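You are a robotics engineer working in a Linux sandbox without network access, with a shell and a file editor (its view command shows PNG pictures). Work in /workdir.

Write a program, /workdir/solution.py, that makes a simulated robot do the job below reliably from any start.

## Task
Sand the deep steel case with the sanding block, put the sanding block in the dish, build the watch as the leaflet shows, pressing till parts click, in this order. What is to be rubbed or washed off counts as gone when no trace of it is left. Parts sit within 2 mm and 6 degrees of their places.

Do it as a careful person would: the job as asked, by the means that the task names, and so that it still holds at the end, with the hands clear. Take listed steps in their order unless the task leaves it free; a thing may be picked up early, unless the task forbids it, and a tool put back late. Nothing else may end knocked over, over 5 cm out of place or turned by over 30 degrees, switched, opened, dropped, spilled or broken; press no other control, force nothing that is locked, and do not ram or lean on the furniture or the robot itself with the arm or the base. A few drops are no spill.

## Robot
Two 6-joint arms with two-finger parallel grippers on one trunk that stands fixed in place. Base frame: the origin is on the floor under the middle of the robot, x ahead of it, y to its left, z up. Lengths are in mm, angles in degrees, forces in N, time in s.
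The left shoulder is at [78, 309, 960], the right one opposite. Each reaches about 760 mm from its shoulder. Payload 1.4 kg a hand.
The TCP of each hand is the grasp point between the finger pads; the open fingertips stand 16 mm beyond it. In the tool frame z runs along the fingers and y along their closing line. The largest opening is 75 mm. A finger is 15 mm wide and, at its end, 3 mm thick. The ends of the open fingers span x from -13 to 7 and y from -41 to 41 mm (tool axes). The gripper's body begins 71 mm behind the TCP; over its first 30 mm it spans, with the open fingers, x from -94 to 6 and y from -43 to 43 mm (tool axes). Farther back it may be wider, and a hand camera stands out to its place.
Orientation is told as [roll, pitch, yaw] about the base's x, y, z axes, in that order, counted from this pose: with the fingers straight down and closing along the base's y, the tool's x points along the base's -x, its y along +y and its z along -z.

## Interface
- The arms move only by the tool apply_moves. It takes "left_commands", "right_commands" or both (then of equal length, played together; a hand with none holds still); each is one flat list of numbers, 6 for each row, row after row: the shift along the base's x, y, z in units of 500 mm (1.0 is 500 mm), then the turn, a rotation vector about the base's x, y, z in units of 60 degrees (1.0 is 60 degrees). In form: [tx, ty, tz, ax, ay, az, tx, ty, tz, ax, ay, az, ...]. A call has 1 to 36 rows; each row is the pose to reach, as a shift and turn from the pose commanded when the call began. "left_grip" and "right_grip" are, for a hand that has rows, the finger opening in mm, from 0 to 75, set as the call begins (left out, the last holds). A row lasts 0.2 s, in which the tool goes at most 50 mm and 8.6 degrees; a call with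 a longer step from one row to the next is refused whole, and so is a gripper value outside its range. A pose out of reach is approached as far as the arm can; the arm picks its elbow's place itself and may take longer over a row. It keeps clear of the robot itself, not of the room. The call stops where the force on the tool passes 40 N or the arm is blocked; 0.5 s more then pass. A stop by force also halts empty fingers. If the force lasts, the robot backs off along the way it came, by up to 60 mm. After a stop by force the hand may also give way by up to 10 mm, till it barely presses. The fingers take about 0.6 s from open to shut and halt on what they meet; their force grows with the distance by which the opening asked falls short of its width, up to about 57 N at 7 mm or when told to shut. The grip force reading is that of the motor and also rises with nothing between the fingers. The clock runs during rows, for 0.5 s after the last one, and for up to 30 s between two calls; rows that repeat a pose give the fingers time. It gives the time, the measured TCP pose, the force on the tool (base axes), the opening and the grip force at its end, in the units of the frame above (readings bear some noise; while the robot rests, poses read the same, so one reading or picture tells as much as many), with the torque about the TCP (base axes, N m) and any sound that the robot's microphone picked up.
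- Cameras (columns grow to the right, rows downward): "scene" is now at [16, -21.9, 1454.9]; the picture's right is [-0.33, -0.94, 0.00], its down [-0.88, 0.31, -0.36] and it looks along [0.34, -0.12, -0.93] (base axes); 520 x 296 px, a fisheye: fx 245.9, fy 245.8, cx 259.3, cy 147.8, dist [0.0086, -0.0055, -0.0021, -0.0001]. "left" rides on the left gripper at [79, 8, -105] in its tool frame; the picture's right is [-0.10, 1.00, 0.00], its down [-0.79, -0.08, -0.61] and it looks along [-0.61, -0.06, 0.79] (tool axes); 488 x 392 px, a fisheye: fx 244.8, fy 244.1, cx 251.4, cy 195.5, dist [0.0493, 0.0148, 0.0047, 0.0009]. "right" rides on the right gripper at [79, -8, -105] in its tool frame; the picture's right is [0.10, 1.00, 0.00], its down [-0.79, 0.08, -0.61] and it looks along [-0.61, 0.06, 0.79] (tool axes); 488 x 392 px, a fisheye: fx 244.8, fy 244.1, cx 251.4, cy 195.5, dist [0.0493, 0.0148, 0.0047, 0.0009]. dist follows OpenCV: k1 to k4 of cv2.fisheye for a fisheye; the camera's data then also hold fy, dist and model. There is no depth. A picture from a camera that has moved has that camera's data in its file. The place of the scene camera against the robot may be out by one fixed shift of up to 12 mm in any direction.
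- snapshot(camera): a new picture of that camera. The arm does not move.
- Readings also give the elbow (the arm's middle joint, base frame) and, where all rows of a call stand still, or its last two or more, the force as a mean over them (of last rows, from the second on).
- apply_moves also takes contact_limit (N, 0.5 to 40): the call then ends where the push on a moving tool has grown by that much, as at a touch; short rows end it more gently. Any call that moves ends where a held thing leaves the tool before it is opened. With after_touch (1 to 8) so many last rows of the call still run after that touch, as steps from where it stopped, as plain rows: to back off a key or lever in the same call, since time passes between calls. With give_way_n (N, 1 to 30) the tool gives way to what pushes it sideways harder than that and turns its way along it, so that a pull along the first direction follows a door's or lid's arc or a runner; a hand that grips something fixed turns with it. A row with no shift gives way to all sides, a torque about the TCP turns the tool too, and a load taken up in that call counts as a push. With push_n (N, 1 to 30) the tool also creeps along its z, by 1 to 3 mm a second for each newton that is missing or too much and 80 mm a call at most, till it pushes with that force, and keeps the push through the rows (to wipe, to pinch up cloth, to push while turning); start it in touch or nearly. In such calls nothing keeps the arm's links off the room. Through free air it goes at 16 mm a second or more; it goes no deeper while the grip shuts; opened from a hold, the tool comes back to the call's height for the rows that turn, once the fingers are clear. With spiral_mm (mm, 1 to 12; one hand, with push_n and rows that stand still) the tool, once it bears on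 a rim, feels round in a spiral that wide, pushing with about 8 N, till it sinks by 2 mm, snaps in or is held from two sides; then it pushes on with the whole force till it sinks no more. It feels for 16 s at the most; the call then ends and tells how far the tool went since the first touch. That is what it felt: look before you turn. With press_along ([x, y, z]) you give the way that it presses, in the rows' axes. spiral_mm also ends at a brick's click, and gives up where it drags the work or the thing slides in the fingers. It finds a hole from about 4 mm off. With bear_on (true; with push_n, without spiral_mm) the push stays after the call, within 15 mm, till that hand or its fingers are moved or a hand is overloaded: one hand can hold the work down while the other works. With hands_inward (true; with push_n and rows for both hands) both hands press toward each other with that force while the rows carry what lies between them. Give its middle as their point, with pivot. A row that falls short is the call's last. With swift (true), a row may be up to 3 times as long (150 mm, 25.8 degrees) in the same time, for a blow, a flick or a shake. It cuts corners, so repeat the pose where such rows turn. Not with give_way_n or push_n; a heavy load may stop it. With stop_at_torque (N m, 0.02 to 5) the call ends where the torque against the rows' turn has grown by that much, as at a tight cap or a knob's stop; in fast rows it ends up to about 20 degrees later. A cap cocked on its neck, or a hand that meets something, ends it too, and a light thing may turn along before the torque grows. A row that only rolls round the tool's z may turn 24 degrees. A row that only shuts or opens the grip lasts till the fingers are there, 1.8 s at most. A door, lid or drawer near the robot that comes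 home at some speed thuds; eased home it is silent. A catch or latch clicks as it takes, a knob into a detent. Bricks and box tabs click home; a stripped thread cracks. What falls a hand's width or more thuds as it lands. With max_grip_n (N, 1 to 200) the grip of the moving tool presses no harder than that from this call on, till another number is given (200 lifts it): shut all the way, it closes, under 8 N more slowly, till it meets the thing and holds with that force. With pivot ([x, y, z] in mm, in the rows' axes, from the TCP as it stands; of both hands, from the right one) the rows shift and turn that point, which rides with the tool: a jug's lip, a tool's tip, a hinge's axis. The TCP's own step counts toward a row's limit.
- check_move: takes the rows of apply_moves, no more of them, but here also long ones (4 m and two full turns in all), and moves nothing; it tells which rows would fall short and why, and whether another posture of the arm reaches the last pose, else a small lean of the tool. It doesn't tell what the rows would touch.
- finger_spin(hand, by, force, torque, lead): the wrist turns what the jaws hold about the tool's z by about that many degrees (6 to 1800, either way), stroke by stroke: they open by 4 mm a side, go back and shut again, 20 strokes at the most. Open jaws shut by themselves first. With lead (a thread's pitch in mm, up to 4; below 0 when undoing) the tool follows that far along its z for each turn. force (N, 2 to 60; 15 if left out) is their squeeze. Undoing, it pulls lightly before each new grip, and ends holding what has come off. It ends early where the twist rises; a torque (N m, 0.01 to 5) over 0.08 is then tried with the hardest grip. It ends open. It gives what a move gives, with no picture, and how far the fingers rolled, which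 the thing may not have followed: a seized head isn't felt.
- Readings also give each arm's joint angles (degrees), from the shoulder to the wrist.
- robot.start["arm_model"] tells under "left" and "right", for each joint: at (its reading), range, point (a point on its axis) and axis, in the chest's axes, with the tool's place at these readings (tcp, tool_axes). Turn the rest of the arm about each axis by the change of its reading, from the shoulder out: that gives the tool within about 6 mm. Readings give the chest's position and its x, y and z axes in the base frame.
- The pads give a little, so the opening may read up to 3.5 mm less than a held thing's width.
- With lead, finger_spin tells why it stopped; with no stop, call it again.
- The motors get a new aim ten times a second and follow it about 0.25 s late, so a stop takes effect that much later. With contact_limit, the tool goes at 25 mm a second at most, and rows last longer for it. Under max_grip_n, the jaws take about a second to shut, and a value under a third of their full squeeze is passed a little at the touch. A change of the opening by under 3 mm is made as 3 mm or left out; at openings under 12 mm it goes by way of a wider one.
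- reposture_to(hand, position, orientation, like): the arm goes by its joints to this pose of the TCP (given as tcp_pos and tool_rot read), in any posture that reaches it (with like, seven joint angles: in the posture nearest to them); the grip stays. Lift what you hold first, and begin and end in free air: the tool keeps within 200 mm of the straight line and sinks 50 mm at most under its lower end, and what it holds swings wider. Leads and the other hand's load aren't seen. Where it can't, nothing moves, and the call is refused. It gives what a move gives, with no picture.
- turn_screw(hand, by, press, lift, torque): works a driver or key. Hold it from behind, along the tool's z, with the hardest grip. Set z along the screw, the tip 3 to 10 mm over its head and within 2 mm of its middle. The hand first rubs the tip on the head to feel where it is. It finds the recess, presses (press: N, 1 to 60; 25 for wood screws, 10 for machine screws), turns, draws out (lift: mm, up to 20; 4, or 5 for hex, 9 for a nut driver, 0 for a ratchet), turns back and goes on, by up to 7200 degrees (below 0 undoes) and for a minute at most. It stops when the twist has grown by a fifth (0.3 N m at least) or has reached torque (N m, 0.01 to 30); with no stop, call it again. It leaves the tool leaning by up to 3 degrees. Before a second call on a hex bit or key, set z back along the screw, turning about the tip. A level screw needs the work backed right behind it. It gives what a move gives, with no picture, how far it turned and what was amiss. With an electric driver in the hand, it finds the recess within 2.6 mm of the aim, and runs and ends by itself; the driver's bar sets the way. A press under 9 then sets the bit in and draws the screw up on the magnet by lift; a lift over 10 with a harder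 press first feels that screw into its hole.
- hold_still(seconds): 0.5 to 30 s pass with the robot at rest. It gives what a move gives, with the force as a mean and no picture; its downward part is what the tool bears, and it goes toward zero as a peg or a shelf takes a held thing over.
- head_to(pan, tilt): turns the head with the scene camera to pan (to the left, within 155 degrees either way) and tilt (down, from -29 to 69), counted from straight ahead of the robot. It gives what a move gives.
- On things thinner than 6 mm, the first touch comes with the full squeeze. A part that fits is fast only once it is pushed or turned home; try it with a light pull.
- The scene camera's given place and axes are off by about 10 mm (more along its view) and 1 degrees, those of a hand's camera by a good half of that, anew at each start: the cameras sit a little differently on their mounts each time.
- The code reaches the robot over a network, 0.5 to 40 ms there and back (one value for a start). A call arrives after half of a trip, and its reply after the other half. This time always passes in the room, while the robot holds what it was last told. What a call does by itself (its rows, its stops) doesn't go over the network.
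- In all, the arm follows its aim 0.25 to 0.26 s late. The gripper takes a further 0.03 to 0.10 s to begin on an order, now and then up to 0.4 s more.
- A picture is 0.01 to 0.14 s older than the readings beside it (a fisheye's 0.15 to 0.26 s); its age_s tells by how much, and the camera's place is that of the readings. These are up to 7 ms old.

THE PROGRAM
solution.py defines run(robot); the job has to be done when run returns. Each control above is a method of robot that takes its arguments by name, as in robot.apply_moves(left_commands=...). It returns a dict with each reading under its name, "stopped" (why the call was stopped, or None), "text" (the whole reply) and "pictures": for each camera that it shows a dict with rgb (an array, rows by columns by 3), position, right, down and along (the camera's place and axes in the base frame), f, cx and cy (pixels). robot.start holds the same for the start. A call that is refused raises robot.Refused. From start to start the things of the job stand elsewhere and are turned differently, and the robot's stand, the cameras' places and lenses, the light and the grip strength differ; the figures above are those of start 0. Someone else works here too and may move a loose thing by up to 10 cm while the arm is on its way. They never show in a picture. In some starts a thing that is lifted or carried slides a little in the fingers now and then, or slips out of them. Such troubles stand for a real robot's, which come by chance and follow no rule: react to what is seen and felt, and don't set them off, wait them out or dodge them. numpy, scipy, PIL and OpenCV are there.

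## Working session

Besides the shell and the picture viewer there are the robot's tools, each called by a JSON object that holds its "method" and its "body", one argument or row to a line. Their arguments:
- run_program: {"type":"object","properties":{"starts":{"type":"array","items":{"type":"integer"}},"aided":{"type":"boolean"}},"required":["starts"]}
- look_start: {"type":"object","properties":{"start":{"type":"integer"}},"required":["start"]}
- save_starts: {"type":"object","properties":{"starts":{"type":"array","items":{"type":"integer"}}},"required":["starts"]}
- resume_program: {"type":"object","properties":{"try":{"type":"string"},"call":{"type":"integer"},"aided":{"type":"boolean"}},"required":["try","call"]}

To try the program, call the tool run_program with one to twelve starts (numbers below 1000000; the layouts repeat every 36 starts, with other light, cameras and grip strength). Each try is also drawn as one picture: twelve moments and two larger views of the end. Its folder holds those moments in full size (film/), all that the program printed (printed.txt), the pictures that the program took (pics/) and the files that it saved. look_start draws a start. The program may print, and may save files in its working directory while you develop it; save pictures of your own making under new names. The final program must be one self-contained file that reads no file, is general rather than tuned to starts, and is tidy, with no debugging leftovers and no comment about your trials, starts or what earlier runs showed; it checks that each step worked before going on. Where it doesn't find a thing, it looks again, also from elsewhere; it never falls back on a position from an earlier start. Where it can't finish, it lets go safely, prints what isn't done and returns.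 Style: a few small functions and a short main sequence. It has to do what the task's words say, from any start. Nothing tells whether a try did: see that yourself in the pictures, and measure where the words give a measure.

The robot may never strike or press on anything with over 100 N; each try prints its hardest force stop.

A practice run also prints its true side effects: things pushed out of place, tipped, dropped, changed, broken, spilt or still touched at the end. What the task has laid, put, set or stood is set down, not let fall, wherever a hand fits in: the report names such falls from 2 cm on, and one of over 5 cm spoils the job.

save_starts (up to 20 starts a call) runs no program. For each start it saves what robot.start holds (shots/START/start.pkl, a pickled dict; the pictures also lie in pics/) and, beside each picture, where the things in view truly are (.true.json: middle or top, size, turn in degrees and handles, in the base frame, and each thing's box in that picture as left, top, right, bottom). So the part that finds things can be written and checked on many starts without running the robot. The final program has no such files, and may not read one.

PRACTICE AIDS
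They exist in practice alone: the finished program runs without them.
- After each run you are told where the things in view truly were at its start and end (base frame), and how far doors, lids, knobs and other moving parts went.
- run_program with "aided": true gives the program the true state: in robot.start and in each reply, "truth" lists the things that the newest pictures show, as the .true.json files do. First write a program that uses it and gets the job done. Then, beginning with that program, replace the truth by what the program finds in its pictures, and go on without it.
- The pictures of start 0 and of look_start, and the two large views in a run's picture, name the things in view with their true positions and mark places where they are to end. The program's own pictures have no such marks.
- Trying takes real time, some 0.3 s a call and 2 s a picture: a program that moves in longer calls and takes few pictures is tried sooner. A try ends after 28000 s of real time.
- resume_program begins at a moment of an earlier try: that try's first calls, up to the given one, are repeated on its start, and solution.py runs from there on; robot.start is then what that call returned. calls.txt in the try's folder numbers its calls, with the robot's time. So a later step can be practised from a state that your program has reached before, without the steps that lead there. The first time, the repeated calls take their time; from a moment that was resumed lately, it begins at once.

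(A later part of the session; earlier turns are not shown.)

```bash
cd /workdir && cat src/40_arm.py src/25_things.py
```

```text
# ------------------------------------------------------------------ the arms

JOINTS = [0, 1, 3, 4, 5, 6]  # the third reading is no joint on these arms
STIFFNESS = np.array([80, 80, 80, 10, 10, 10.0])  # N m a radian
SAG = np.array([0, -.18, .12, -.39, 0, 0])  # degrees that a joint gives for each mm that a degree lifts the tool
DRIFT = np.diag([.1, .1, .1, .2, .2, .2, .3, .3, .3]) ** 2  # how much an arm's errors may change from look to look
TIP = (0, 0, 17)  # between the fingertips
TIP_CORNERS = (6.5, 0, 17), (-5.5, 0, 17)
CRUISE = TABLE + 46  # nothing but the leaflets stands this high


def fingertips(yaw, lean):
    """The tool's pose with its fingertips' lowest corner at the origin; lean points them away from the camera."""
    corner, inset = np.interp(lean, [-8, 8], [-5.5, 6.5]), np.interp(lean, [-25, -8, 8, 30], [-1, -3, 3, 1.5])
    tool = frame(turn([0, -lean, 0]) @ FINGERS_DOWN) @ at(-corner, 0, -17)
    return at(yaw=yaw) @ at(-inset) @ tool


def finger_outline(width):
    """The fingers' outline as the hand camera sees it, in the tool's frame."""
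    rows, sight = [], np.array([-.5, 0, .86])
    lines = (((6.5, 2.62, 16), (6.5, 7.39, -10.86), (0, 1, 0), 12), ((6.5, .3, 16), (6.5, 2.3, 16), (0, 0, 1), 4),
             ((6.5, 7.39, -10.86), (6.65, 15.12, -30), (0, 1, 0), 20), ((6.5, 0, 16), (-5.57, 0, 16), (0, -1, 0), 5),
             ((-5.57, 0, 16), (-30, .68, -12), (0, -1, 0), 20))
    for side in ([1, 1, 1], [1, -1, 1]):
        for start, end, out, count in lines:
            start, end = (np.add(point, [0, width / 2, 0]) * side for point in (start, end))
            rows += [[*(start + share * (end - start)), *(end - start) / norm(end - start), *sight, *-sight,
                      *np.multiply(out, side), *DARK] for share in (np.arange(count) + .5) / count]
    return Thing("fingers", [], [np.array(rows)])


def hand_hulls(width):
    """Corners of the convex pieces of the hand: two for each finger, the body and the camera."""
    tip = [(x, y, 16) for x in (6.5, -5.6) for y in (0, 2.6)]
    middle = [(x, y, -11) for x in (6.5, -30) for y in (0, 7.4)]
    root = [(7, 0, -56), (7, 27, -56), (-60, 0, -40), (-60, 20, -50)]
    fingers = [np.add(piece, [0, width / 2, 0]) * [1, side, 1]
               for side in (1, -1) for piece in (tip + middle, middle + root)]
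    half = max(45, width / 2 + 28)
    body = [(x, y, z) for x in (-94, -45, 8) for y in (-half, 0, half) for z in (-60, -100)]
    camera = [(x, y, z) for x in (65, 95) for y in (-28, 28) for z in (-94, -122)]
    return [*fingers, np.array(body, float), np.array(camera, float)]


class Chain:
    """An arm's kinematics; each method takes any number of poses at once."""

    def __init__(self, model, chest):
        self.home, self.limits = np.array(model["at"])[JOINTS], np.array(model["range"])[JOINTS]
        self.axes = np.array(model["axis"])[JOINTS]
        self.axes /= norm(self.axes, axis=1)[:, None]
        self.points = np.array(model["point"])[JOINTS] + chest
        left, _, right = np.linalg.svd(np.array(model["tool_axes"]).T)
        self.tool = frame(left @ right, np.add(model["tcp"], chest))

    def forward(self, angles):
        """The tool's pose and how it changes with each joint (mm and degrees a degree)."""
        pose = np.broadcast_to(np.eye(4), (*angles.shape[:-1], 4, 4))
        axes, points = [], []
        for k, (axis, point) in enumerate(zip(self.axes, self.points)):
            axes.append(pose[..., :3, :3] @ axis)
            points.append(pose[..., :3, :3] @ point + pose[..., :3, 3])
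            cross = np.zeros((4, 4))
            cross[:3, :3], cross[:3, 3] = np.cross(np.eye(3), axis), np.cross(point, axis)
            angle = np.radians(angles[..., k] - self.home[k])[..., None, None]
            pose = pose @ (np.eye(4) + np.sin(angle) * cross + (1 - np.cos(angle)) * cross @ cross)
        pose = pose @ self.tool
        rates = [np.concatenate([np.radians(np.cross(axis, pose[..., :3, 3] - point)), axis], -1)
                 for axis, point in zip(axes, points)]
        return pose, np.stack(rates, -1)

    def bearing(self, pose):
        return np.degrees(np.arctan2(pose[..., 1, 3] - self.points[0, 1], pose[..., 0, 3] - self.points[0, 0]))

    def solve(self, pose):
        """Joint angles for a pose; far beyond the limits where it is out of reach."""
        swing = self.bearing(pose) - self.bearing(self.tool)
        angles = np.broadcast_to([0, 50, 60, 60, 90, 0.0], (*pose.shape[:-2], 6)).copy()
        angles[..., 0] = wrap(self.home[0] + swing * self.axes[0, 2])
        angles[..., 5] = wrap(self.home[5] + (yaw_of(pose) - yaw_of(self.tool) - swing) * self.axes[5, 2])
        for _ in range(14):
            now, rates = self.forward(angles)
            miss = np.concatenate([pose[..., :3, 3] - now[..., :3, 3], turn_of(pose @ inv(now))], -1)
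            step = np.linalg.solve(rates + 1e-9 * np.eye(6), miss[..., None])[..., 0]
            angles += step * 20 / np.maximum(abs(step).max(-1, keepdims=True), 20)
        return np.where(abs(miss).max(-1, keepdims=True) < .05, angles, 999)

    def room(self, angles):
        """Degrees to the nearest limit, or mm to where the arm is stretched out if that is less."""
        to_limit = np.minimum(angles - self.limits[:, 0], self.limits[:, 1] - angles).min(-1)
        bend = angles[..., 2] - 12
        return np.minimum(to_limit, bend * abs(bend) / 50)


class Arm:
    """One arm. Its joints are read with offsets and its place with a shift; looks at known things tell both."""

    def __init__(self, robot, side):
        self.robot, self.side = robot, side
        self.chain = Chain(robot.start["arm_model"][side], np.array(robot.start["chest position"]))
        self.errors = np.array([0, -2.1, 1.2, .8, 0, 0, 6, 0, -3])
        self.doubt = np.diag([1.5, .7, .7, 2.5, 2.5, 3, 20, 20, 10]) ** 2
        self.balance, self.tied, self.clicks = 1.0, False, 0
        self.lags = []  # by how much the tool trailed its aim when it came down here
        self.shunned = []  # tool poses at which something went wrong
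        self.load = self.held = None  # the thing in the fingers, and its pose in the tool's frame
        self.note(robot.start)
        self.aim = self.read
        self.mount = self.find_mount(robot.start["pictures"][side])

    def find_mount(self, picture):
        """Where the camera truly sits on the hand, from the outline of the fingers."""
        given = inv(self.read) @ camera_pose(picture)
        view, fingers = View(picture, given), finger_outline(self.width)
        return inv(best_of(view.fit(fingers, at(*shift), (4, 4, 4, .5, .5, .5), (16, 12, 8, 5, 3, 2))
                           for shift in (np.zeros(3), *6 * np.eye(3), *-6 * np.eye(3))).pose) @ given

    def note(self, reply):
        self.readings = place, rot, angles = [list(map(float, reply[f"{self.side}_{name}"]))
                                              for name in ("tcp_pos", "tool_rot", "joint angles")]
        self.read = frame(Rotation.from_euler("xyz", rot, degrees=True).as_matrix() @ FINGERS_DOWN, place)
        self.angles = self.chain.solve(self.read)
        if self.angles[0] == 999:
            self.angles = np.array(angles)[JOINTS]
        self.width = reply[self.side + "_grip_width"]
        self.clicks += sum(line.count("snap") for line in reply["text"].splitlines() if line.startswith("heard"))

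    def sag(self, angles):
        return SAG * self.chain.forward(angles)[1][..., 2, :]

    def truly(self, angles, errors):
        """Where the tool truly is at these readings of the joints."""
        pose = self.chain.forward(angles + errors[..., :6] + self.sag(angles))[0]
        pose[..., :3, 3] += errors[..., 6:]
        return pose

    def joints(self, pose):
        """What the joints read when the tool truly is at this pose."""
        angles = self.chain.solve(at(*-self.errors[6:]) @ pose) - self.errors[:6]
        return angles - self.sag(angles - self.sag(angles))

    @property
    def pose(self):
        return self.truly(self.angles, self.errors)

    def look(self):
        self.note(self.robot.hold_still(seconds=.6))  # a picture is older than the readings
        picture = self.robot.snapshot(camera=self.side)["pictures"][self.side]
        view = View(picture, self.pose @ self.mount, self.balance, self.angles)
        for hull in hand_hulls(self.width)[:-1]:
            view.hide(carry(self.pose, hull))
        return view

    def anchor(self, view, seen, known):
        """Learns from the fit of a fixed thing that is seen elsewhere than it is known to be."""
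        trials = self.errors + 1e-2 * np.vstack([np.zeros(9), np.eye(9)])
        gaps = inv(known) @ self.truly(view.angles, trials) @ self.mount @ inv(view.pose) @ seen.pose
        misses = np.c_[gaps[:, :3, 3], turn_of(gaps)]
        rates, noise = (misses[1:] - misses[0]).T * 1e2, inv(seen.certainty)
        noise *= 4 + 150 * np.trace(noise[3:, 3:])
        self.doubt += DRIFT
        gain = self.doubt @ rates.T @ inv(rates @ self.doubt @ rates.T + noise)
        self.errors = self.errors - gain @ misses[0]
        self.doubt -= gain @ rates @ self.doubt
        view.pose = self.truly(view.angles, self.errors) @ self.mount

    def play(self, aims, step=45, opening=None, **options):
        """Commands these poses (as the motors read them) at up to step mm a row; tells whether all were run."""
        if opening is not None:
            options[self.side + "_grip"] = float(np.clip(opening, 0, 75))
        path, swing = [], 24 if options.get("swift") else 8
        for start, end in zip([self.aim, *aims], aims):
            count = int(max(norm(end[:3, 3] - start[:3, 3]) / step, norm(turn_of(end @ inv(start))) / swing)) + 1
            path += [between(start, end, (k + 1) / count) for k in range(count)]
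        for first in range(0, len(path), 36):
            rows = path[first:first + 36]
            options[self.side + "_commands"] = [
                float(number) for aim in rows
                for number in (*(aim[:3, 3] - self.aim[:3, 3]) / 500, *turn_of(aim @ inv(self.aim)) / 60)]
            try:
                reply = self.robot.apply_moves(**options)
            except self.robot.Refused as refusal:
                raise Trouble(f"a move was refused: {refusal}") from None
            self.note(reply)
            stopped = reply["stopped"] or "out of reach" in reply["text"]
            self.aim = self.read if stopped else rows[-1]
            if self.load and self.width < self.load.width - 6:
                lost, self.load = self.load, None
                lost.pose = levelled(self.pose @ self.held, TABLE)
                raise Trouble(f"the {lost.name} slipped out")
            if stopped:
                return False
        return True

    def insist(self, went_well, pose, what_else):
        if not went_well:
            self.shunned.append(pose)
            raise Trouble(f"the {self.side} arm {what_else}")

    def rise(self, by, step=12, aside=0.0):
        return self.play([at(*by * UP + aside) @ self.aim] * 2, step)

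    def grip(self, opening, sink=0.0, **options):
        """Moving fingers shake the arm loose, so it is told to stay where it is, or to sink by so much."""
        aim = at(z=-sink) @ self.read
        if sink:
            self.play([aim] * 2, 3)
        self.play([aim] * 4, opening=opening, **options)

    def regain(self):
        """Makes the pose that is read the commanded one, which gets out of step at stops and near the limits."""
        place, rot, angles = self.readings
        if self.chain.room(self.angles) > 3:
            with suppress(self.robot.Refused):
                self.robot.reposture_to(hand=self.side, position=place, orientation=rot, like=angles)
                self.aim = self.read

    def lowest(self, poses):
        """The height of the lowest point of the fingertips and the load, at these tool poses."""
        points = [TIP, *(carry(self.held, self.load.corners) if self.load else ())]
        return (poses[..., 2, :3] @ np.transpose(points)).min(-1) + poses[..., 2, 3]

    def travel(self, pose, opening=None):
        """Rises over the things on the table and swings by the joints to a pose, or to over it."""
        for _ in range(3):
            if self.lowest(self.pose) < CRUISE - 5:
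                self.rise(CRUISE - self.lowest(self.pose))
        self.regain()
        goal = self.joints(at(z=max(CRUISE - self.lowest(pose), 0)) @ pose)
        self.insist(self.chain.room(goal) > -8, pose, "can't reach")
        self.doubt += DRIFT * norm(goal - self.angles) / 20
        rows = int(1.6 * norm((goal - self.angles) / [3, 3, 3, 5, 5, 5])) + 2
        shares = np.sin(np.arange(rows + 1) / rows * np.pi / 2) ** 2
        path = self.chain.forward(self.angles + shares[:, None] * (goal - self.angles))[0]
        path[:, 2, 3] += np.interp(shares, [0, 1], self.lowest(path[[0, -1]])) - self.lowest(path)
        self.insist(self.play([*path[1:], path[-1]], opening=opening), pose, "was stopped on its way")
        self.lags = []
        self.regain()

    def park(self):
        pose = at(260, 420 * np.sign(self.chain.points[0, 1]), TABLE + 180) @ fingertips(0, 0)
        if apart(self.pose, pose) > 40:
            self.travel(pose)

    def arrive(self, pose, aside=0.0):
        """Comes down on a pose with all joints moving, and makes up for the lag that they show on the way.

        It backs off by aside as it rises, and comes down from there.
        """
        angles = self.joints(pose)
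        self.insist(self.chain.room(angles) > -8, pose, "can't reach")
        starts = self.joints(np.array([frame(turn([*tilt, 0]) @ pose[:3, :3], pose[:3, 3] + 21 * UP + aside)
                                       for tilt in disc(4.4, sides=12)]))
        best = np.argmax(np.minimum(abs(starts - angles).min(1), self.chain.room(starts) + 3))
        self.insist(self.chain.room(starts[best]) > -8, pose, "can't reach")
        start, end = self.chain.forward(np.array([starts[best], angles]))[0]
        self.insist(self.play([at(*8 * UP + aside) @ self.aim, start, start], 8), pose, "was stopped")
        for share in (.35, .65):
            self.play([between(start, end, share)] * 2, 4)
            self.lags.append([*(self.aim - self.read)[:3, 3], *turn_of(self.aim @ inv(self.read))])
        lag = np.mean(self.lags[-6:], 0)
        self.play([frame(turn(lag[3:]) @ end[:3, :3], end[:3, 3] + lag[:3])] * 2, 3)

    def straining(self, angles, force, point, most=np.inf):
        """The aim at which the soft joints, held at these angles, put just this force on a point of the tool.

        The force is scaled down where that aim would lie over most mm away.
        """
        pose, rates = self.chain.forward(angles + self.errors[:6] + self.sag(angles))
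        wrench = np.r_[np.degrees(force), np.cross(pose[:3, :3] @ point, force)]
        give = np.degrees(wrench @ rates / 1000 / STIFFNESS)
        return self.chain.forward(angles + give * min(1, most / norm(rates[:3] @ give)))[0]


CASE_FOOT = 21.7  # how high the holder bears the case
FLOOR, RIM = 2.8, 11.3  # heights in the case
DISH_FLOOR = 4
HALF_TURN, FULL_TURN = range(0, 180, 6), range(0, 360, 6)


def side_grips(height, places, ways=((0, 0),)):
    """Grips across a long thing; each way is a shift along the closing line and a roll."""
    return [at(x, y, height) @ frame(turn([roll, 0, 0])) @ at(yaw=yaw)
            for x in places for y, roll in ways for yaw in (0, 180)]


def mirrored(half):
    return np.array([(x, -y) for x, y in half] + [(x, y) for x, y in half[::-1] if y], float)


def make_holder():
    """The holder has the case's middle as its origin; x points to the crown and y to twelve o'clock."""
    return Thing("holder", [
        Prism(rect(-31.7, 31.7, -144.9, 105.1), .6, 5.4, PLATE, LIGHT, PLATE, gap=4),
        Prism(rect(-24.9, 24.9, -22.9, 22.9), 6.8, 21.3, YELLOW, LIGHT, YELLOW),
        Prism(rect(-5.4, 5.4, -138.1, 98.2), 6.8, 21.6, YELLOW, LIGHT, YELLOW, gap=3.5),
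        *(Prism(disc(2.6, x, y, 8), 21.4, 28.5) for x in (-17.5, 17.5) for y in (-16.5, 16.5))],
        looks=[("yellow", rect(-2, 2, -130, -35)), ("yellow", rect(-2, 2, 35, 90))], around=[rect(-45, 18, -150, 110)],
        height=19, yaws=range(-45, 46, 3))


def make_shelf():
    """The robot's own plate, on which its arms stand."""
    shelf = Thing("shelf", [Prism(rect(-100, 160, -420, 420), 0, 130)])
    shelf.pose = at(z=TABLE)
    return shelf


def make_case():
    lugs = [rect(*sorted((10.9 * x, 13.6 * x)), *sorted((17 * y, 29.6 * y))) for x in (1, -1) for y in (1, -1)]
    marks = [prism_edges(lug, .5, 5.4, *colours, gap=1) for lug in lugs for colours in ((LUG, None, LUG), [EITHER] * 3)]
    crown = Prism(rect(21, 26.5, -2.5, 2.5), 2, 7)
    return Thing("case", [Prism(disc(19, sides=12), 0, FLOOR), *tube(18.4, 20.8, RIM), crown,
                          *(Prism(lug, 1, 5.4) for lug in lugs)],
                 [prism_edges(disc(21.4), 2.4, 9.3, None, None, STEEL), *marks], span=(1.5, 1.5, 11))


def make_trays():
    board = Thing("parts board", [Prism(rect(-67.6, 67.6, -60, 60), 0, 7.6, WOOD, LIGHT, gap=3),
                                  *(Prism(disc(14, x, y, 16), 7.6, 17) for x in (-35, 35) for y in (-28, 28))],
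                  looks=[("wood", rect(-62, 62, -54, 54))], around=[rect(-76, 76, -69, 69)], height=7, yaws=HALF_TURN)
    rest = Thing("strap rest", [Prism(rect(-59.7, 59.7, -44.7, 44.7), 0, 8.5, WOOD, LIGHT, gap=3),
                                *(Prism(rect(x - 3, x + 3, -38, 38), 8.5, 17) for x in (-34, 0, 34))],
                 looks=[("wood", rect(-54, 54, -39, 39))], around=[rect(-68, 68, -54, 54)], height=8, yaws=HALF_TURN)
    walls = [rect(-45, 45, y, y + 4) for y in (-40, 36)] + [rect(x, x + 4, -40, 40) for x in (-45, 41)]
    dish = Thing("dish", [Prism(rounded(44, 39, 17), 0, DISH_FLOOR), *(Prism(wall, DISH_FLOOR, 14) for wall in walls)],
                 [prism_edges(rounded(44.8, 39.4, 17), 0, 15.4, CHINA)],
                 [("white", rounded(39, 34, 14))], [rounded(56, 51, 24)], 13, HALF_TURN)
    return board, rest, dish


def make_block():
    ends = [moved(flat_edges(rect(-20.7, -.4, -11.7, 11.7), 21.1, WOOD), at(yaw=yaw) @ frame(turn([0, 90, 0])))
            for yaw in (0, 180)]
    return Part("sanding block", [Prism(rect(-21.05, 21.05, -12.2, 12.2), 0, 21.9, PLATE)],
                [flat_edges(rect(-17.2, 17.2, -6.7, 6.7), 22.1, YELLOW, 1.5), *ends],
                [("yellow", rect(-14, 14, -4, 4)), ("dark", rect(-20, 20, -11, 11))], [rect(-23, 23, -13, 13)],
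                22, HALF_TURN, width=24.5, grips=side_grips(7.5, [0]), margin=22, force=200)


def make_round_parts():
    def part(name, solids, marks, height, width, grip, seat, drop, **options):
        return Part(name, solids, marks, height=height, levels=(0, 17), span=(7, 7, 0), width=width, drop=drop,
                    grips=[at(z=grip, yaw=yaw) for yaw in range(0, 360, 15)], seat=at(z=seat), **options)

    hands = [line_edges(polar(3, angle), polar(length, angle), 6.8, LIGHT, 1)
             for length, angle in ((14, 30), (9.5, 145))]
    numerals = [line_edges(middle - (0, 1.9), middle + (0, 1.9), 6.35, LIGHT, 1.2)
                for middle in (polar(12.8, 90 - 30 * hour) for hour in (1, 3, 4, 5, 6, 7, 8, 9))]
    ring_outlines = disc(18.65), disc(14.35)[::-1]
    ring_top = [flat_edges(outline, 4.1, WHITE) for outline in ring_outlines]
    ring_walls = [prism_edges(outline, .2, 4.2, EITHER, LIGHT, EITHER) for outline in ring_outlines]
    bezel_top = [prism_edges(disc(22.7), 0, 6.3, EITHER), flat_edges(disc(18.75)[::-1], 6.8, GOLD)]
    bezel_walls = [prism_edges(disc(22.9), 0, 5.8, EITHER, EITHER, EITHER),
                   prism_edges(disc(18.85)[::-1], 1.6, 6.7, EITHER, GOLD, EITHER)]
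    return (part("movement ring", tube(15, 18.1, 4), ring_top, 4, 36.5, .2, FLOOR, 10, details=ring_walls),
            part("dial", [Prism(disc(18.05), 5.2, 6.35, BLUE, BLUE), Prism(disc(13, sides=16), 0, 5.2)],
                 hands + numerals, 6, 36, 2, FLOOR, 8.2,
                 looks=[("blue", disc(16, sides=16))], around=[disc(23.5, sides=16)]),
            part("glass", [Prism(disc(20.28), 1.4, 3.7, VEIL, None, VEIL)], [], 3, 39, .3, RIM, 4.7),
            part("bezel", tube(19.6, 22.4, 5.8), bezel_top, 6, 45.5, 1.5, RIM - .5, 5, details=bezel_walls))


def make_straps():
    """A strap has the end that goes between the lugs as its origin, and x along it."""
    def strap(name, half, seam, marks, width, grips, side):
        length = half[-1][0]
        stitches = [line_edges((6, 8.8 * y), (seam[0], seam[1] * y), 3.8, LIGHT) for y in (1, -1)]
        looks = [("leather", rect(x - 12, x + 12, -4, 4)) for x in (length / 2, 16, length - 18)]
        around = [rect(-7, length + 7, -16, 16), rect(-12, -6, -6, 6), rect(length + 6, length + 12, -6, 6)]
        return Part(name, [Prism(mirrored(half), 0, 3.8, LEATHER, None, LEATHER, gap=2)], stitches + marks, looks,
                    around, 3, FULL_TURN, (0, 17), (12, 6, 6), width=width, grips=grips, force=9, sink=6,
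                    seat=at(0, 24.4 * side, 0, 90 * side), drop=7, aside=7)

    buckle = [line_edges(start, end, 3.2, EITHER) for start, end in
              (((72, 11), (84, 11)), ((72, -11), (84, -11)), ((73, 0), (83, 0)), ((84.2, -11), (84.2, 11)))]
    tail = [(0, 10.75), (100.4, 10.25), (106.7, 7.9), (111.4, 5.1), (114, 0)]
    centred = [(0, roll) for roll in (0, 6, -6, 14, -14, 22, -22)]
    shifted = [(2.3, 0), (-2.3, 0)]  # the buckle's end is too wide for these
    return (strap("buckle strap", [(0, 10.8), (72.2, 10.1)], (56, 8.3), buckle, 21.5,
                  side_grips(1.5, range(6, 72, 8), centred) + side_grips(1.5, range(6, 50, 8), shifted), 1),
            strap("tail strap", tail, (100, 8.15), [], 20, side_grips(1.5, range(10, 100, 12), [(0, 0), *shifted]), -1))
```

```bash
cd /workdir && cat dev/cp.py; cat dev/rp.py; cat dev/harness.py; tail -5 runs/072_start363/calls.txt; ls runs/072_start363 | head; ls runs/072_start363/pics | wc -l
```

```text
# cp.py RUN START list T0 T1 | cp.py RUN START full|tip|x,y,z scale size cols call call ... : pictures of a clean run
import sys,glob,json,re,cv2,numpy as np
run,st=int(sys.argv[1]),int(sys.argv[2]); D=f'/workdir/runs/{run:03d}_start{st}'
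T={int(l.split()[0]):float(l.split()[1]) for l in open(D+'/calls.txt') if l[0].isdigit()}
F={int(re.search(r'/(\d+)_',p[len(D):])[1]):p for p in glob.glob(D+'/pics/*.json') if 'true' not in p and 'scene' not in p}
C=[int(l.split()[0]) for l in open(D+'/calls.txt') if 'snapshot' in l]; F=dict(zip(C,[F[k] for k in sorted(F) if k]))
def proj(j,p):
    l=np.array([j['right'],j['down'],j['along']])@(np.array(p)-j['position']); r=np.hypot(*l[:2]); a=np.arctan2(r,l[2])
    return l[:2]/r*a*np.polyval([*j['dist'][::-1],1],a*a)*[j['f'],j['fy']]+[j['cx'],j['cy']]
def tip(j): return np.array(j['position'])+144*np.array(j['along'])-11*np.array(j['down'])
if sys.argv[3]=='list':
    for n in sorted(F):
        if float(sys.argv[4])<=T.get(n,0)<=float(sys.argv[5]): j=json.load(open(F[n])); print(n,F[n].split('_')[-1][0],int(T.get(n,0)),*np.round(tip(j)).astype(int),end=' | ')
    sys.exit()
mode,scale,size,cols=sys.argv[3],float(sys.argv[4]),int(sys.argv[5]),int(sys.argv[6]); ims=[]
for n in map(int,sys.argv[7:]):
    j=json.load(open(F[n])); im=cv2.resize(cv2.imread(F[n][:-4]+'png'),None,fx=scale,fy=scale,interpolation=cv2.INTER_CUBIC)
    if mode!='full':
        c=proj(j,tip(j) if mode=='tip' else list(map(float,mode.split(',')))); im=cv2.getRectSubPix(im,(int(2*size*scale),int(1.6*size*scale)),tuple(map(float,np.clip(c,0,[487,391])*scale)))
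    im=(255*(im[::-1,::-1]/255.)**.8).astype(np.uint8).copy(); cv2.putText(im,f'{n} {int(T.get(n,0))}s',(3,14),0,.5,(0,0,255),1); ims.append(im)
while len(ims)%cols: ims.append(0*ims[0])
cv2.imwrite('/workdir/v/a.png',np.vstack([np.hstack(ims[k:k+cols]) for k in range(0,len(ims),cols)]))
# offline replay of a clean run's pictures on the state of a logged run of the same start
__name__='x'; exec(open('/workdir/dev/g4.py').read())
import json,re
def clean_pics(run,st):
    D=f'/workdir/runs/{run:03d}_start{st}'
    F={int(re.search(r'/(\d+)_',p[len(D):])[1]):p for p in glob.glob(D+'/pics/*.json') if 'true' not in p and 'scene' not in p}
    C=[int(l.split()[0]) for l in open(D+'/calls.txt') if 'snapshot' in l]
    return dict(zip(C,[F[k] for k in sorted(F) if k]))
def pic_of(p):
    j=json.load(open(p)); j['rgb']=cv2.imread(p[:-4]+'png')[...,::-1].copy(); return j
def feed(b,L,p,width):
    side=p.split('_')[-1][:-5]; arm=b.arms[side=='right']; e=next(e for e in L if e['side']==side); given=inv(e['read'])@camera_pose(e['pic'])
    pic=pic_of(p); arm.read=camera_pose(pic)@inv(given); old=arm.angles; arm.angles=arm.chain.solve(arm.read); arm.width=width
    arm.doubt=arm.doubt+DRIFT*norm(arm.angles-old)/20
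    def look():
        v=View(pic,arm.pose@arm.mount,arm.balance,arm.angles)
        for hull in hand_hulls(arm.width)[:-1]: v.hide(carry(arm.pose,hull))
        return v
    arm.look=look; return arm,b.look(arm)
def PP(b,T): return f'{r1(T[:3,3]-b.holder.pose[:3,3])} t{tilt_of(T):.1f}'

# ================================================================== DEV HARNESS
import resource, pickle, builtins, functools, time, traceback
np.set_printoptions(linewidth=220, suppress=True, formatter={'float': lambda x: f'{x:g}'})
_out = open('log.txt', 'w'); LOG = []; TRUTH = {}; CLOCK = [0]; DEPTH = [0]; BENCH = []; SPY = []; QUIET = [True]; CALLS = [0]
def r1(x): return np.round(x, 1)
def r2(x): return np.round(x, 2)
def say(*a): builtins.print(f'{CLOCK[0]:6.1f}', ' ' * DEPTH[0], *a, file=_out, flush=True)
def print(*a): say('PRINT', *a); builtins.print(*a)
def P(T):
    h = BENCH[0].holder.pose if BENCH else None; p = T[:3, 3] - (0 if T[2, 3] < 300 else (0, 0, TABLE) if h is None else h[:3, 3])
    return f'({p[0]:.1f} {p[1]:.1f} {p[2]:.1f} y{yaw_of(T):.1f} t{min(tilt_of(T),180-tilt_of(T)):.1f})'
def show(x):
    if isinstance(x, Thing): return x.name
    if isinstance(x, Arm): return x.side
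    if isinstance(x, View): return f'#{getattr(x,"index","?")}'
    if isinstance(x, np.ndarray): return P(x) if x.shape == (4, 4) else str(r2(x)) if x.size < 8 else '.'
    if isinstance(x, (list, tuple)): return '[' + ' '.join(map(show, x)) + ']' if len(x) < 5 else '.'
    if isinstance(x, (float, np.floating)): return f'{x:.2f}'
    return str(x) if isinstance(x, (int, str, bool, np.bool_, type(None))) else '.'
def traced(f, name, quiet=False):
    @functools.wraps(f)
    def g(*a, **k):
        if not quiet: say('>', name, *[show(x) for x in a if show(x) != '.'], f'@{CALLS[0]}')
        DEPTH[0] += 1
        try: r = f(*a, **k)
        except Exception as e: DEPTH[0] -= 1; say('!', name, repr(e)); raise
        DEPTH[0] -= 1
        if quiet: say('=', name, *[show(x) for x in a if show(x) != '.'], '->', show(r))
        elif r is not None: say('<', name, show(r))
        return r
    return g
NAMES = {'holder': 'deep steel case', 'case': 'deep steel case', 'parts board': 'watch parts board', 'dial': 'dial movement', 'glass': 'domed watch glass', 'bezel': 'fluted bezel'}
MID = {'glass': 2.6, 'movement ring': 2.25, 'dial': 3.6, 'bezel': 3.5, 'sanding block': 11, 'dish': 7.2, 'parts board': 9.5, 'strap rest': 8.5}
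def true_text(name, pose=None):
    t = SPY[0].seen.get(NAMES.get(name, name))
    if not t or 'centre' not in t: return ''
    if pose is None or not HOLDER or BENCH[0].holder.pose is None: return f"T[{t['centre'][0]:.0f} {t['centre'][1]:.0f} {t['foot_top_z'][0]-740:.0f}..{t['foot_top_z'][1]-740:.0f} yaw {t.get('yaw')} tilt {t.get('tilt')}]"
    mid = carry(pose, {'tail strap': (56.7, 0, 1.8), 'buckle strap': (42.7, 0, 2), 'case': (2.2, 0, 5.9)}.get(name, (0, 0, MID.get(name, 0))))
    rel = np.array(t['centre']) - HOLDER[0]; err = mid - BENCH[0].holder.pose[:3, 3] - rel
    dy = wrap(yaw_of(pose) - t.get('yaw', 0) - {'dial': 90, 'case': 90, 'buckle strap': 180}.get(name, 0))
    if name not in ('dial', 'tail strap', 'buckle strap'): dy = (dy + 90) % 180 - 90
    ytxt = '' if name in ('glass', 'bezel', 'movement ring') else f' {dy:.1f}d'
    return f"T[{rel[0]:.0f} {rel[1]:.0f} {t['foot_top_z'][0]-740:.0f}..{t['foot_top_z'][1]-740:.0f} y{t.get('yaw'):.0f} t{t.get('tilt'):.0f}] E[{err[0]:.1f} {err[1]:.1f} {err[2]:.1f}{ytxt}]"
HOLDER = []
class Spy:
    def __init__(s, robot): s.robot = robot; s.start = robot.start; s.Refused = robot.Refused; s.truth(robot.start); SPY.append(s)
    def truth(s, d):
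        s.seen = {t['name']: t for t in d.get('truth') or [] if 'centre' in t or 'top' in t}; TRUTH.update(s.seen)
        c = s.seen.get('deep steel case')
        if c and not HOLDER: HOLDER.append(np.array([round((c['centre'][0] - 22) / 50) * 50 + 19.8, round(c['centre'][1] / 50) * 50, 740]))
    def snapshot(s, **k):
        d = s.robot.snapshot(**k); s.truth(d); CALLS[0] += 1; return d
    def reposture_to(s, **k):
        CALLS[0] += 1; t = CLOCK[0]
        try: d = s.robot.reposture_to(**k)
        except s.Refused as e: say('   TEXT regain refused', e); raise
        CLOCK[0] = d['clock']; m = np.subtract(d[k['hand'] + '_tcp_pos'], k['position'])
        if norm(m) > 2.5 or d['clock'] - t > 1.5: say('   regain', r1(m), r1(d['clock'] - t))
        return d
    def hold_still(s, **k):
        d = s.robot.hold_still(**k); CLOCK[0] = d['clock']; CALLS[0] += 1
        if 'heard' in d['text']: say('   TEXT', [l for l in d['text'].split('\n') if 'heard' in l])
        return d
    def apply_moves(s, **k):
        if CLOCK[0] > CLOCK_LIMIT: raise RuntimeError('clock limit')
        d = s.robot.apply_moves(**k); CLOCK[0] = d['clock']; s.last = d; CALLS[0] += 1
        extra = [l for l in d['text'].split('\n') if not l.startswith(('left_', 'right_', 'chest', 'head', 'clock', 'left joints', 'right joints', 'stops so far')) and 'joints allow' not in l]
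        side = 'left' if 'left_commands' in k else 'right'
        if extra: say('   TEXT', extra, d[side + '_wrist_force'], 'width', d[side + '_grip_width'])
        return d
_look = Arm.look
def look(s, *a, **k):
    v = _look(s, *a, **k); v.index = len(LOG); st = [f.name for f in traceback.extract_stack()]
    v.entry = dict(pic=v.picture, side=s.side, read=s.read, errors=s.errors, angles=s.angles, mount=s.mount, width=s.width, balance=s.balance, aim=s.aim,
        truth=dict(s.robot.seen), clock=CLOCK[0], tag='/'.join(n for n in st[-14:] if n in TAGS), load=s.load and s.load.name, held=s.held, fits=[], pose=v.pose,
        things={t.name: t.pose for t in BENCH[0].things})
    LOG.append(v.entry); return v
Arm.look = look
_fit = View.fit
def fit(s, thing, guess, *a, **k):
    r = _fit(s, thing, guess, *a, **k); q, pose, _ = r
    if hasattr(s, 'entry'):
        s.entry['fits'].append((thing.name, guess, pose, q, s.pose)); d = inv(guess) @ pose; s.last_fit = (q, d)
    return r
View.fit = fit
_init = Bench.__init__
def init(s, robot): BENCH.append(s); _init(s, robot)
Bench.__init__ = init
def dtext(d): return f'{r1(d[:3,3])}{r1(turn_of(d))}'
_blook = Bench.look
def blook(s, arm):
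    e0 = arm.pose; h0 = arm.held; v = _blook(s, arm); F = v.entry['fits']; h = [f for f in F if f[0] == 'holder']
    v.entry.update(pose=v.pose, balance=v.balance)
    if arm.load: F = [f for f in F if f[0] == arm.load.name]
    txt = f'look #{v.index} {arm.side} {P(arm.pose @ at(z=16))} holder {max([f[3] for f in h], default=0):.2f} shift {r1(arm.pose[:3,3]-e0[:3,3])}'
    if arm.load: txt += f' | load q {F[-1][3]:.2f} d {dtext(inv(h0) @ arm.held)} at {P(arm.load.pose)} {true_text(arm.load.name, arm.load.pose)}'
    say(txt); return v
Bench.look = blook
_bfit = Bench.fit; SCORES = []
def bfit(s, view, thing, guess, *a):
    r = _bfit(s, view, thing, guess, *a); r[1] is None or SCORES.append((r[0], view.last_fit[0] if hasattr(view, 'last_fit') else 0, r[1], view.index)); return r
Bench.fit = bfit
_detect = Bench.detect
def detect(s, views, thing, anywhere=True):
    del SCORES[:]; old = thing.pose; r = _detect(s, views, thing, anywhere); S = sorted(SCORES, key=lambda f: -f[0])
    if S and not anywhere and not any(n in [f.name for f in traceback.extract_stack()] for n in ('take', 'land', 'lay_on_case')) : pass
    elif S and not anywhere and norm(thing.middle - BENCH[0].active.pose[:3, 3]) > 60: pass
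    elif S:
        nxt = [f[0] for f in S if apart(f[2], S[0][2]) > 10][:1]
        say(f'  detect {thing.name} {"any" if anywhere else ""} {"ok" if r else "NO"} #{S[0][3]} {S[0][0]:.2f} q {S[0][1]:.2f} next {r2(nxt)} {P(S[0][2])}', true_text(thing.name, S[0][2]))
    else: say(f'  detect {thing.name} nothing')
    return r
Bench.detect = detect
_wc = watch_case
def watch_case(b, *a):
    v = _wc(b, *a); say('  case', P(b.case.pose), true_text('case', b.case.pose)); return v
_arrive = Arm.arrive
def arrive(s, pose, *a):
    _arrive(s, pose, *a); say('  arrive', r1((s.pose @ at(z=16))[:3, 3] - (pose @ at(z=16))[:3, 3]), 'F', SPY[0].last[s.side + '_wrist_force'])
Arm.arrive = arrive
_route = route
def route(bench, thing, *a):
    t = time.process_time(); arm, hold, goal = _route(bench, thing, *a)
    say(f'route {thing.name} {arm.side} tool {P(thing.pose @ hold)} lean {-np.degrees(np.arcsin(hold[2,0])):.0f} goal {show(goal)} cpu {time.process_time()-t:.1f}'); return arm, hold, goal
TAGS = 'survey search look_at hover take land let_go set_aside fetch press rust_left rub sand_quarter sand clear_dish put_block_away drop_in click_in pinch sweep spin_dial align fit_dial fit_cover straighten line_up fit_strap finish'.split()
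for _n in TAGS:
    if _n in globals() and _n not in ('look_at', 'hover', 'fetch'): globals()[_n] = traced(globals()[_n], _n)
TAGS += ['settle', 'lay_on_case']
_rl = rust_left
def rust_left(*a):
    m = _rl(*a); b = BENCH[0]; arm = b.holding(b.block); say('RUST', r1(m), 'tip', arm and r1(carry(inv(arm.held), TIP))); return m
_grip = Arm.grip
def grip(s, w, *a, **k):
    p = s.read; _grip(s, w, *a, **k); say('  grip', r1(w), '->', s.width, 'drift', r1((s.read - p)[:3, 3]))
Arm.grip = grip
_play = Arm.play
def play(s, aims, *a, **k):
    r = _play(s, aims, *a, **k)
    L = traceback.sys._getframe(1).f_locals
    if traceback.sys._getframe(1).f_code.co_name == 'press' and a and a[0] != 15:
        say('  stage', L['force'], 'tip', r1(carry(inv(L['seat']) @ s.pose, TIP_CORNERS)[:, 2].min()), 'F', SPY[0].last[s.side + '_wrist_force'])
    if traceback.sys._getframe(1).f_code.co_name == 'rub' and 'side' in L and aims[0] is not L.get('_') and a[0] != 20:
        rel = inv(L['spot']) @ s.pose @ s.held
        say('stroke', r1(rel[:3, 3]), r1(turn_of(rel))[:2], r1(L['across']), r1(L['drags'][L['side']]), 'end', L['side'], SPY[0].last[s.side + '_wrist_force'])
    return r
Arm.play = play
def tr(tag):
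    S = SPY[0].seen; out = []
    for n in ('deep steel case', 'dial movement', 'domed watch glass', 'fluted bezel', 'buckle strap', 'tail strap'):
        t = S.get(n)
        if t and HOLDER and norm((t['centre'] - HOLDER[0])[:2]) < (100 if 'strap' in n else 30):
            c = np.subtract(t['centre'], HOLDER[0]); z = np.subtract(t['foot_top_z'], 740)
            out.append(f"{n.split()[0 if 'strap' in n or 'dial' in n else -1]} {c[0]:.0f},{c[1]:.0f} y{t['yaw']:.0f} t{t['tilt']:.0f} z{z[0]:.0f}..{z[1]:.0f}")
    say('TR', tag, ' | '.join(out))
_press = press
def press(b, part, *a):
    tr('before'); _press(b, part, *a); b.active.look(); tr(f'after clicks {b.clicks}')
STATES = []; STEP = [0]; _persist = persist
def state_of(b):
    return dict(call=CALLS[0], step=STEP[0], clock=CLOCK[0], holder=HOLDER[:], start=b.start0, bare=np.packbits(b.bare), active=b.active and b.active.side,
        loose=[t.name for t in b.parts], things={t.name: {k: v for k, v in vars(t).items() if k in ('pose', 'fitted')} for t in b.things},
        arms=[{k: (v and v.name if k == 'load' else list(v) if isinstance(v, list) else v) for k, v in vars(a).items() if k not in ('robot', 'chain')} for a in b.arms])
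def persist(step, *a, **k):
    if [f.name for f in traceback.extract_stack()].count('persist') > 1 or traceback.extract_stack()[-2].name != 'run': return _persist(step, *a, **k)
    STEP[0] += 1
    if RESUME and STEP[0] < RESUME['step']: return
    if STEP[0] > LAST_STEP: return
    STATES.append(state_of(BENCH[0])); say(f'STEP {STEP[0]} @{CALLS[0]}')
    return _persist(step, *a, **k)
RESUME = None; LAST_STEP = 99; CLOCK_LIMIT = 2600
_init2 = Bench.__init__
def init2(s, robot):
    if not RESUME:
        s.start0 = {k: v for k, v in robot.start.items() if k in ('arm_model', 'chest position')}; return _init2(s, robot)
    R = RESUME; robot.start = {**robot.start, **R['start'], 'pictures': {'left': 0, 'right': 0}}; s.start0 = R['start']
    f, n = Arm.find_mount, Arm.note; Arm.find_mount = lambda a, p: None; Arm.note = lambda a, r: setattr(a, 'read', None)
    _init2(s, robot); Arm.find_mount, Arm.note = f, n
    T = {t.name: t for t in s.things}; HOLDER[:] = R['holder']; CALLS[0] = R['call']; CLOCK[0] = R['clock']
    for n, d in R['things'].items(): vars(T[n]).update(d)
    for a, d in zip(s.arms, R['arms']): vars(a).update({'clicks': 0, 'lags': [], **d}); a.load = a.load and T[a.load]
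    s.parts = [T[n] for n in R['loose']]; s.bare = np.unpackbits(R['bare'])[:s.bare.size].reshape(s.bare.shape); s.active = next((a for a in s.arms if a.side == R['active']), None)
Bench.__init__ = init2
_run = run
def run(robot):
    t = time.process_time()
    try: _run(Spy(robot))
    except Exception: say(traceback.format_exc()); builtins.print('CRASH', traceback.format_exc().splitlines()[-1])
    finally:
        say('END cpu', time.process_time() - t)
        say('MAXRSS MB', resource.getrusage(resource.RUSAGE_SELF).ru_maxrss // 1024)
        pickle.dump(LOG, open('log.pkl', 'wb')); pickle.dump(STATES, open('states.pkl', 'wb'))
1073 1364.5 s apply_moves
1074 1365.2 s reposture_to
1075 1372.9 s apply_moves
1076 1379.0 s apply_moves
1077 1379.8 s reposture_to
calls.txt
film
film.png
pics
printed.txt
solution.py
134
```

```bash
cd /workdir && python3 dev/cp.py 72 363 list 0 1400; echo; sed -n '1020,1078p' runs/072_start363/calls.txt | awk '{printf "%s %s %s | ", $1,$2,$4}'
```

```text
10 l 28 431 22 870 | 15 l 35 564 174 875 | 20 l 42 486 237 863 | 25 l 49 408 84 862 | 35 r 78 482 -39 863 | 40 r 88 401 -68 865 | 45 r 95 425 -242 864 | 50 r 106 510 -186 870 | 60 l 162 482 33 795 | 66 l 170 477 32 763 | 72 l 177 477 31 756 | 76 l 181 475 33 773 | 83 l 194 582 54 808 | 89 l 200 582 56 797 | 95 l 206 585 56 792 | 143 l 260 584 60 801 | 149 l 267 583 57 797 | 155 l 274 584 57 792 | 203 l 329 585 36 803 | 209 l 336 585 32 799 | 215 l 342 586 33 792 | 264 l 397 583 34 801 | 270 l 404 586 31 799 | 276 l 410 587 32 790 | 324 l 468 561 34 799 | 330 l 474 562 34 796 | 336 l 481 562 33 787 | 384 l 534 558 33 796 | 390 l 541 561 33 795 | 396 l 547 562 33 787 | 445 l 611 560 56 801 | 451 l 617 561 56 793 | 457 l 623 562 57 787 | 505 l 679 560 57 797 | 511 l 685 561 58 796 | 517 l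 692 562 58 787 | 565 l 749 522 110 805 | 570 l 758 584 57 798 | 576 l 765 585 56 792 | 582 l 771 587 55 787 | 630 l 825 583 58 795 | 636 l 831 581 57 792 | 642 l 838 583 57 787 | 690 l 896 583 34 796 | 696 l 903 584 33 796 | 702 l 909 586 32 787 | 750 l 963 583 33 795 | 756 l 970 588 33 795 | 762 l 976 587 32 787 | 811 l 1037 561 31 797 | 817 l 1043 562 31 789 | 827 l 1054 561 32 782 | 875 l 1120 561 34 795 | 881 l 1126 562 30 793 | 887 l 1133 562 30 785 | 893 l 1140 569 31 786 | 899 l 1147 561 32 785 | 948 l 1213 556 54 797 | 954 l 1219 559 52 793 | 960 l 1225 558 53 786 | 1008 l 1279 557 55 798 | 1014 l 1285 558 50 793 | 1020 l 1292 557 51 786 | 1068 l 1350 523 109 805 | 
1020 1292.0 snapshot | 1021 1294.0 apply_moves | 1022 1294.9 apply_moves | 1023 1296.0 apply_moves | 1024 1297.2 apply_moves | 1025 1298.3 apply_moves | 1026 1299.4 apply_moves | 1027 1300.5 apply_moves | 1028 1301.7 apply_moves | 1029 1302.8 apply_moves | 1030 1303.9 apply_moves | 1031 1305.1 apply_moves | 1032 1306.2 apply_moves | 1033 1307.3 apply_moves | 1034 1308.4 apply_moves | 1035 1309.6 apply_moves | 1036 1310.7 apply_moves | 1037 1311.8 apply_moves | 1038 1313.0 apply_moves | 1039 1314.1 apply_moves | 1040 1315.2 apply_moves | 1041 1316.3 apply_moves | 1042 1317.5 apply_moves | 1043 1318.8 apply_moves | 1044 1320.1 apply_moves | 1045 1321.5 apply_moves | 1046 1322.8 apply_moves | 1047 1323.9 apply_moves | 1048 1325.0 apply_moves | 1049 1326.2 apply_moves | 1050 1327.3 apply_moves | 1051 1328.4 apply_moves | 1052 1329.6 apply_moves | 1053 1330.8 apply_moves | 1054 1331.9 apply_moves | 1055 1333.0 apply_moves | 1056 1334.2 apply_moves | 1057 1335.3 apply_moves | 1058 1336.4 apply_moves | 1059 1337.5 apply_moves | 1060 1338.7 apply_moves | 1061 1339.8 apply_moves | 1062 1340.9 apply_moves | 1063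 1342.3 apply_moves | 1064 1343.1 reposture_to | 1065 1349.0 apply_moves | 1066 1349.8 reposture_to | 1067 1350.9 hold_still | 1068 1350.9 snapshot | 1069 1359.8 apply_moves | 1070 1361.1 apply_moves | 1071 1362.4 apply_moves | 1072 1363.5 apply_moves | 1073 1364.5 apply_moves | 1074 1365.2 reposture_to | 1075 1372.9 apply_moves | 1076 1379.0 apply_moves | 1077 1379.8 reposture_to | 
```

```bash
cd /workdir && python3 dev/cp.py 72 363 full 1.2 100 3 76 565 811 948 1020 1068
```

```text
(no output)
```

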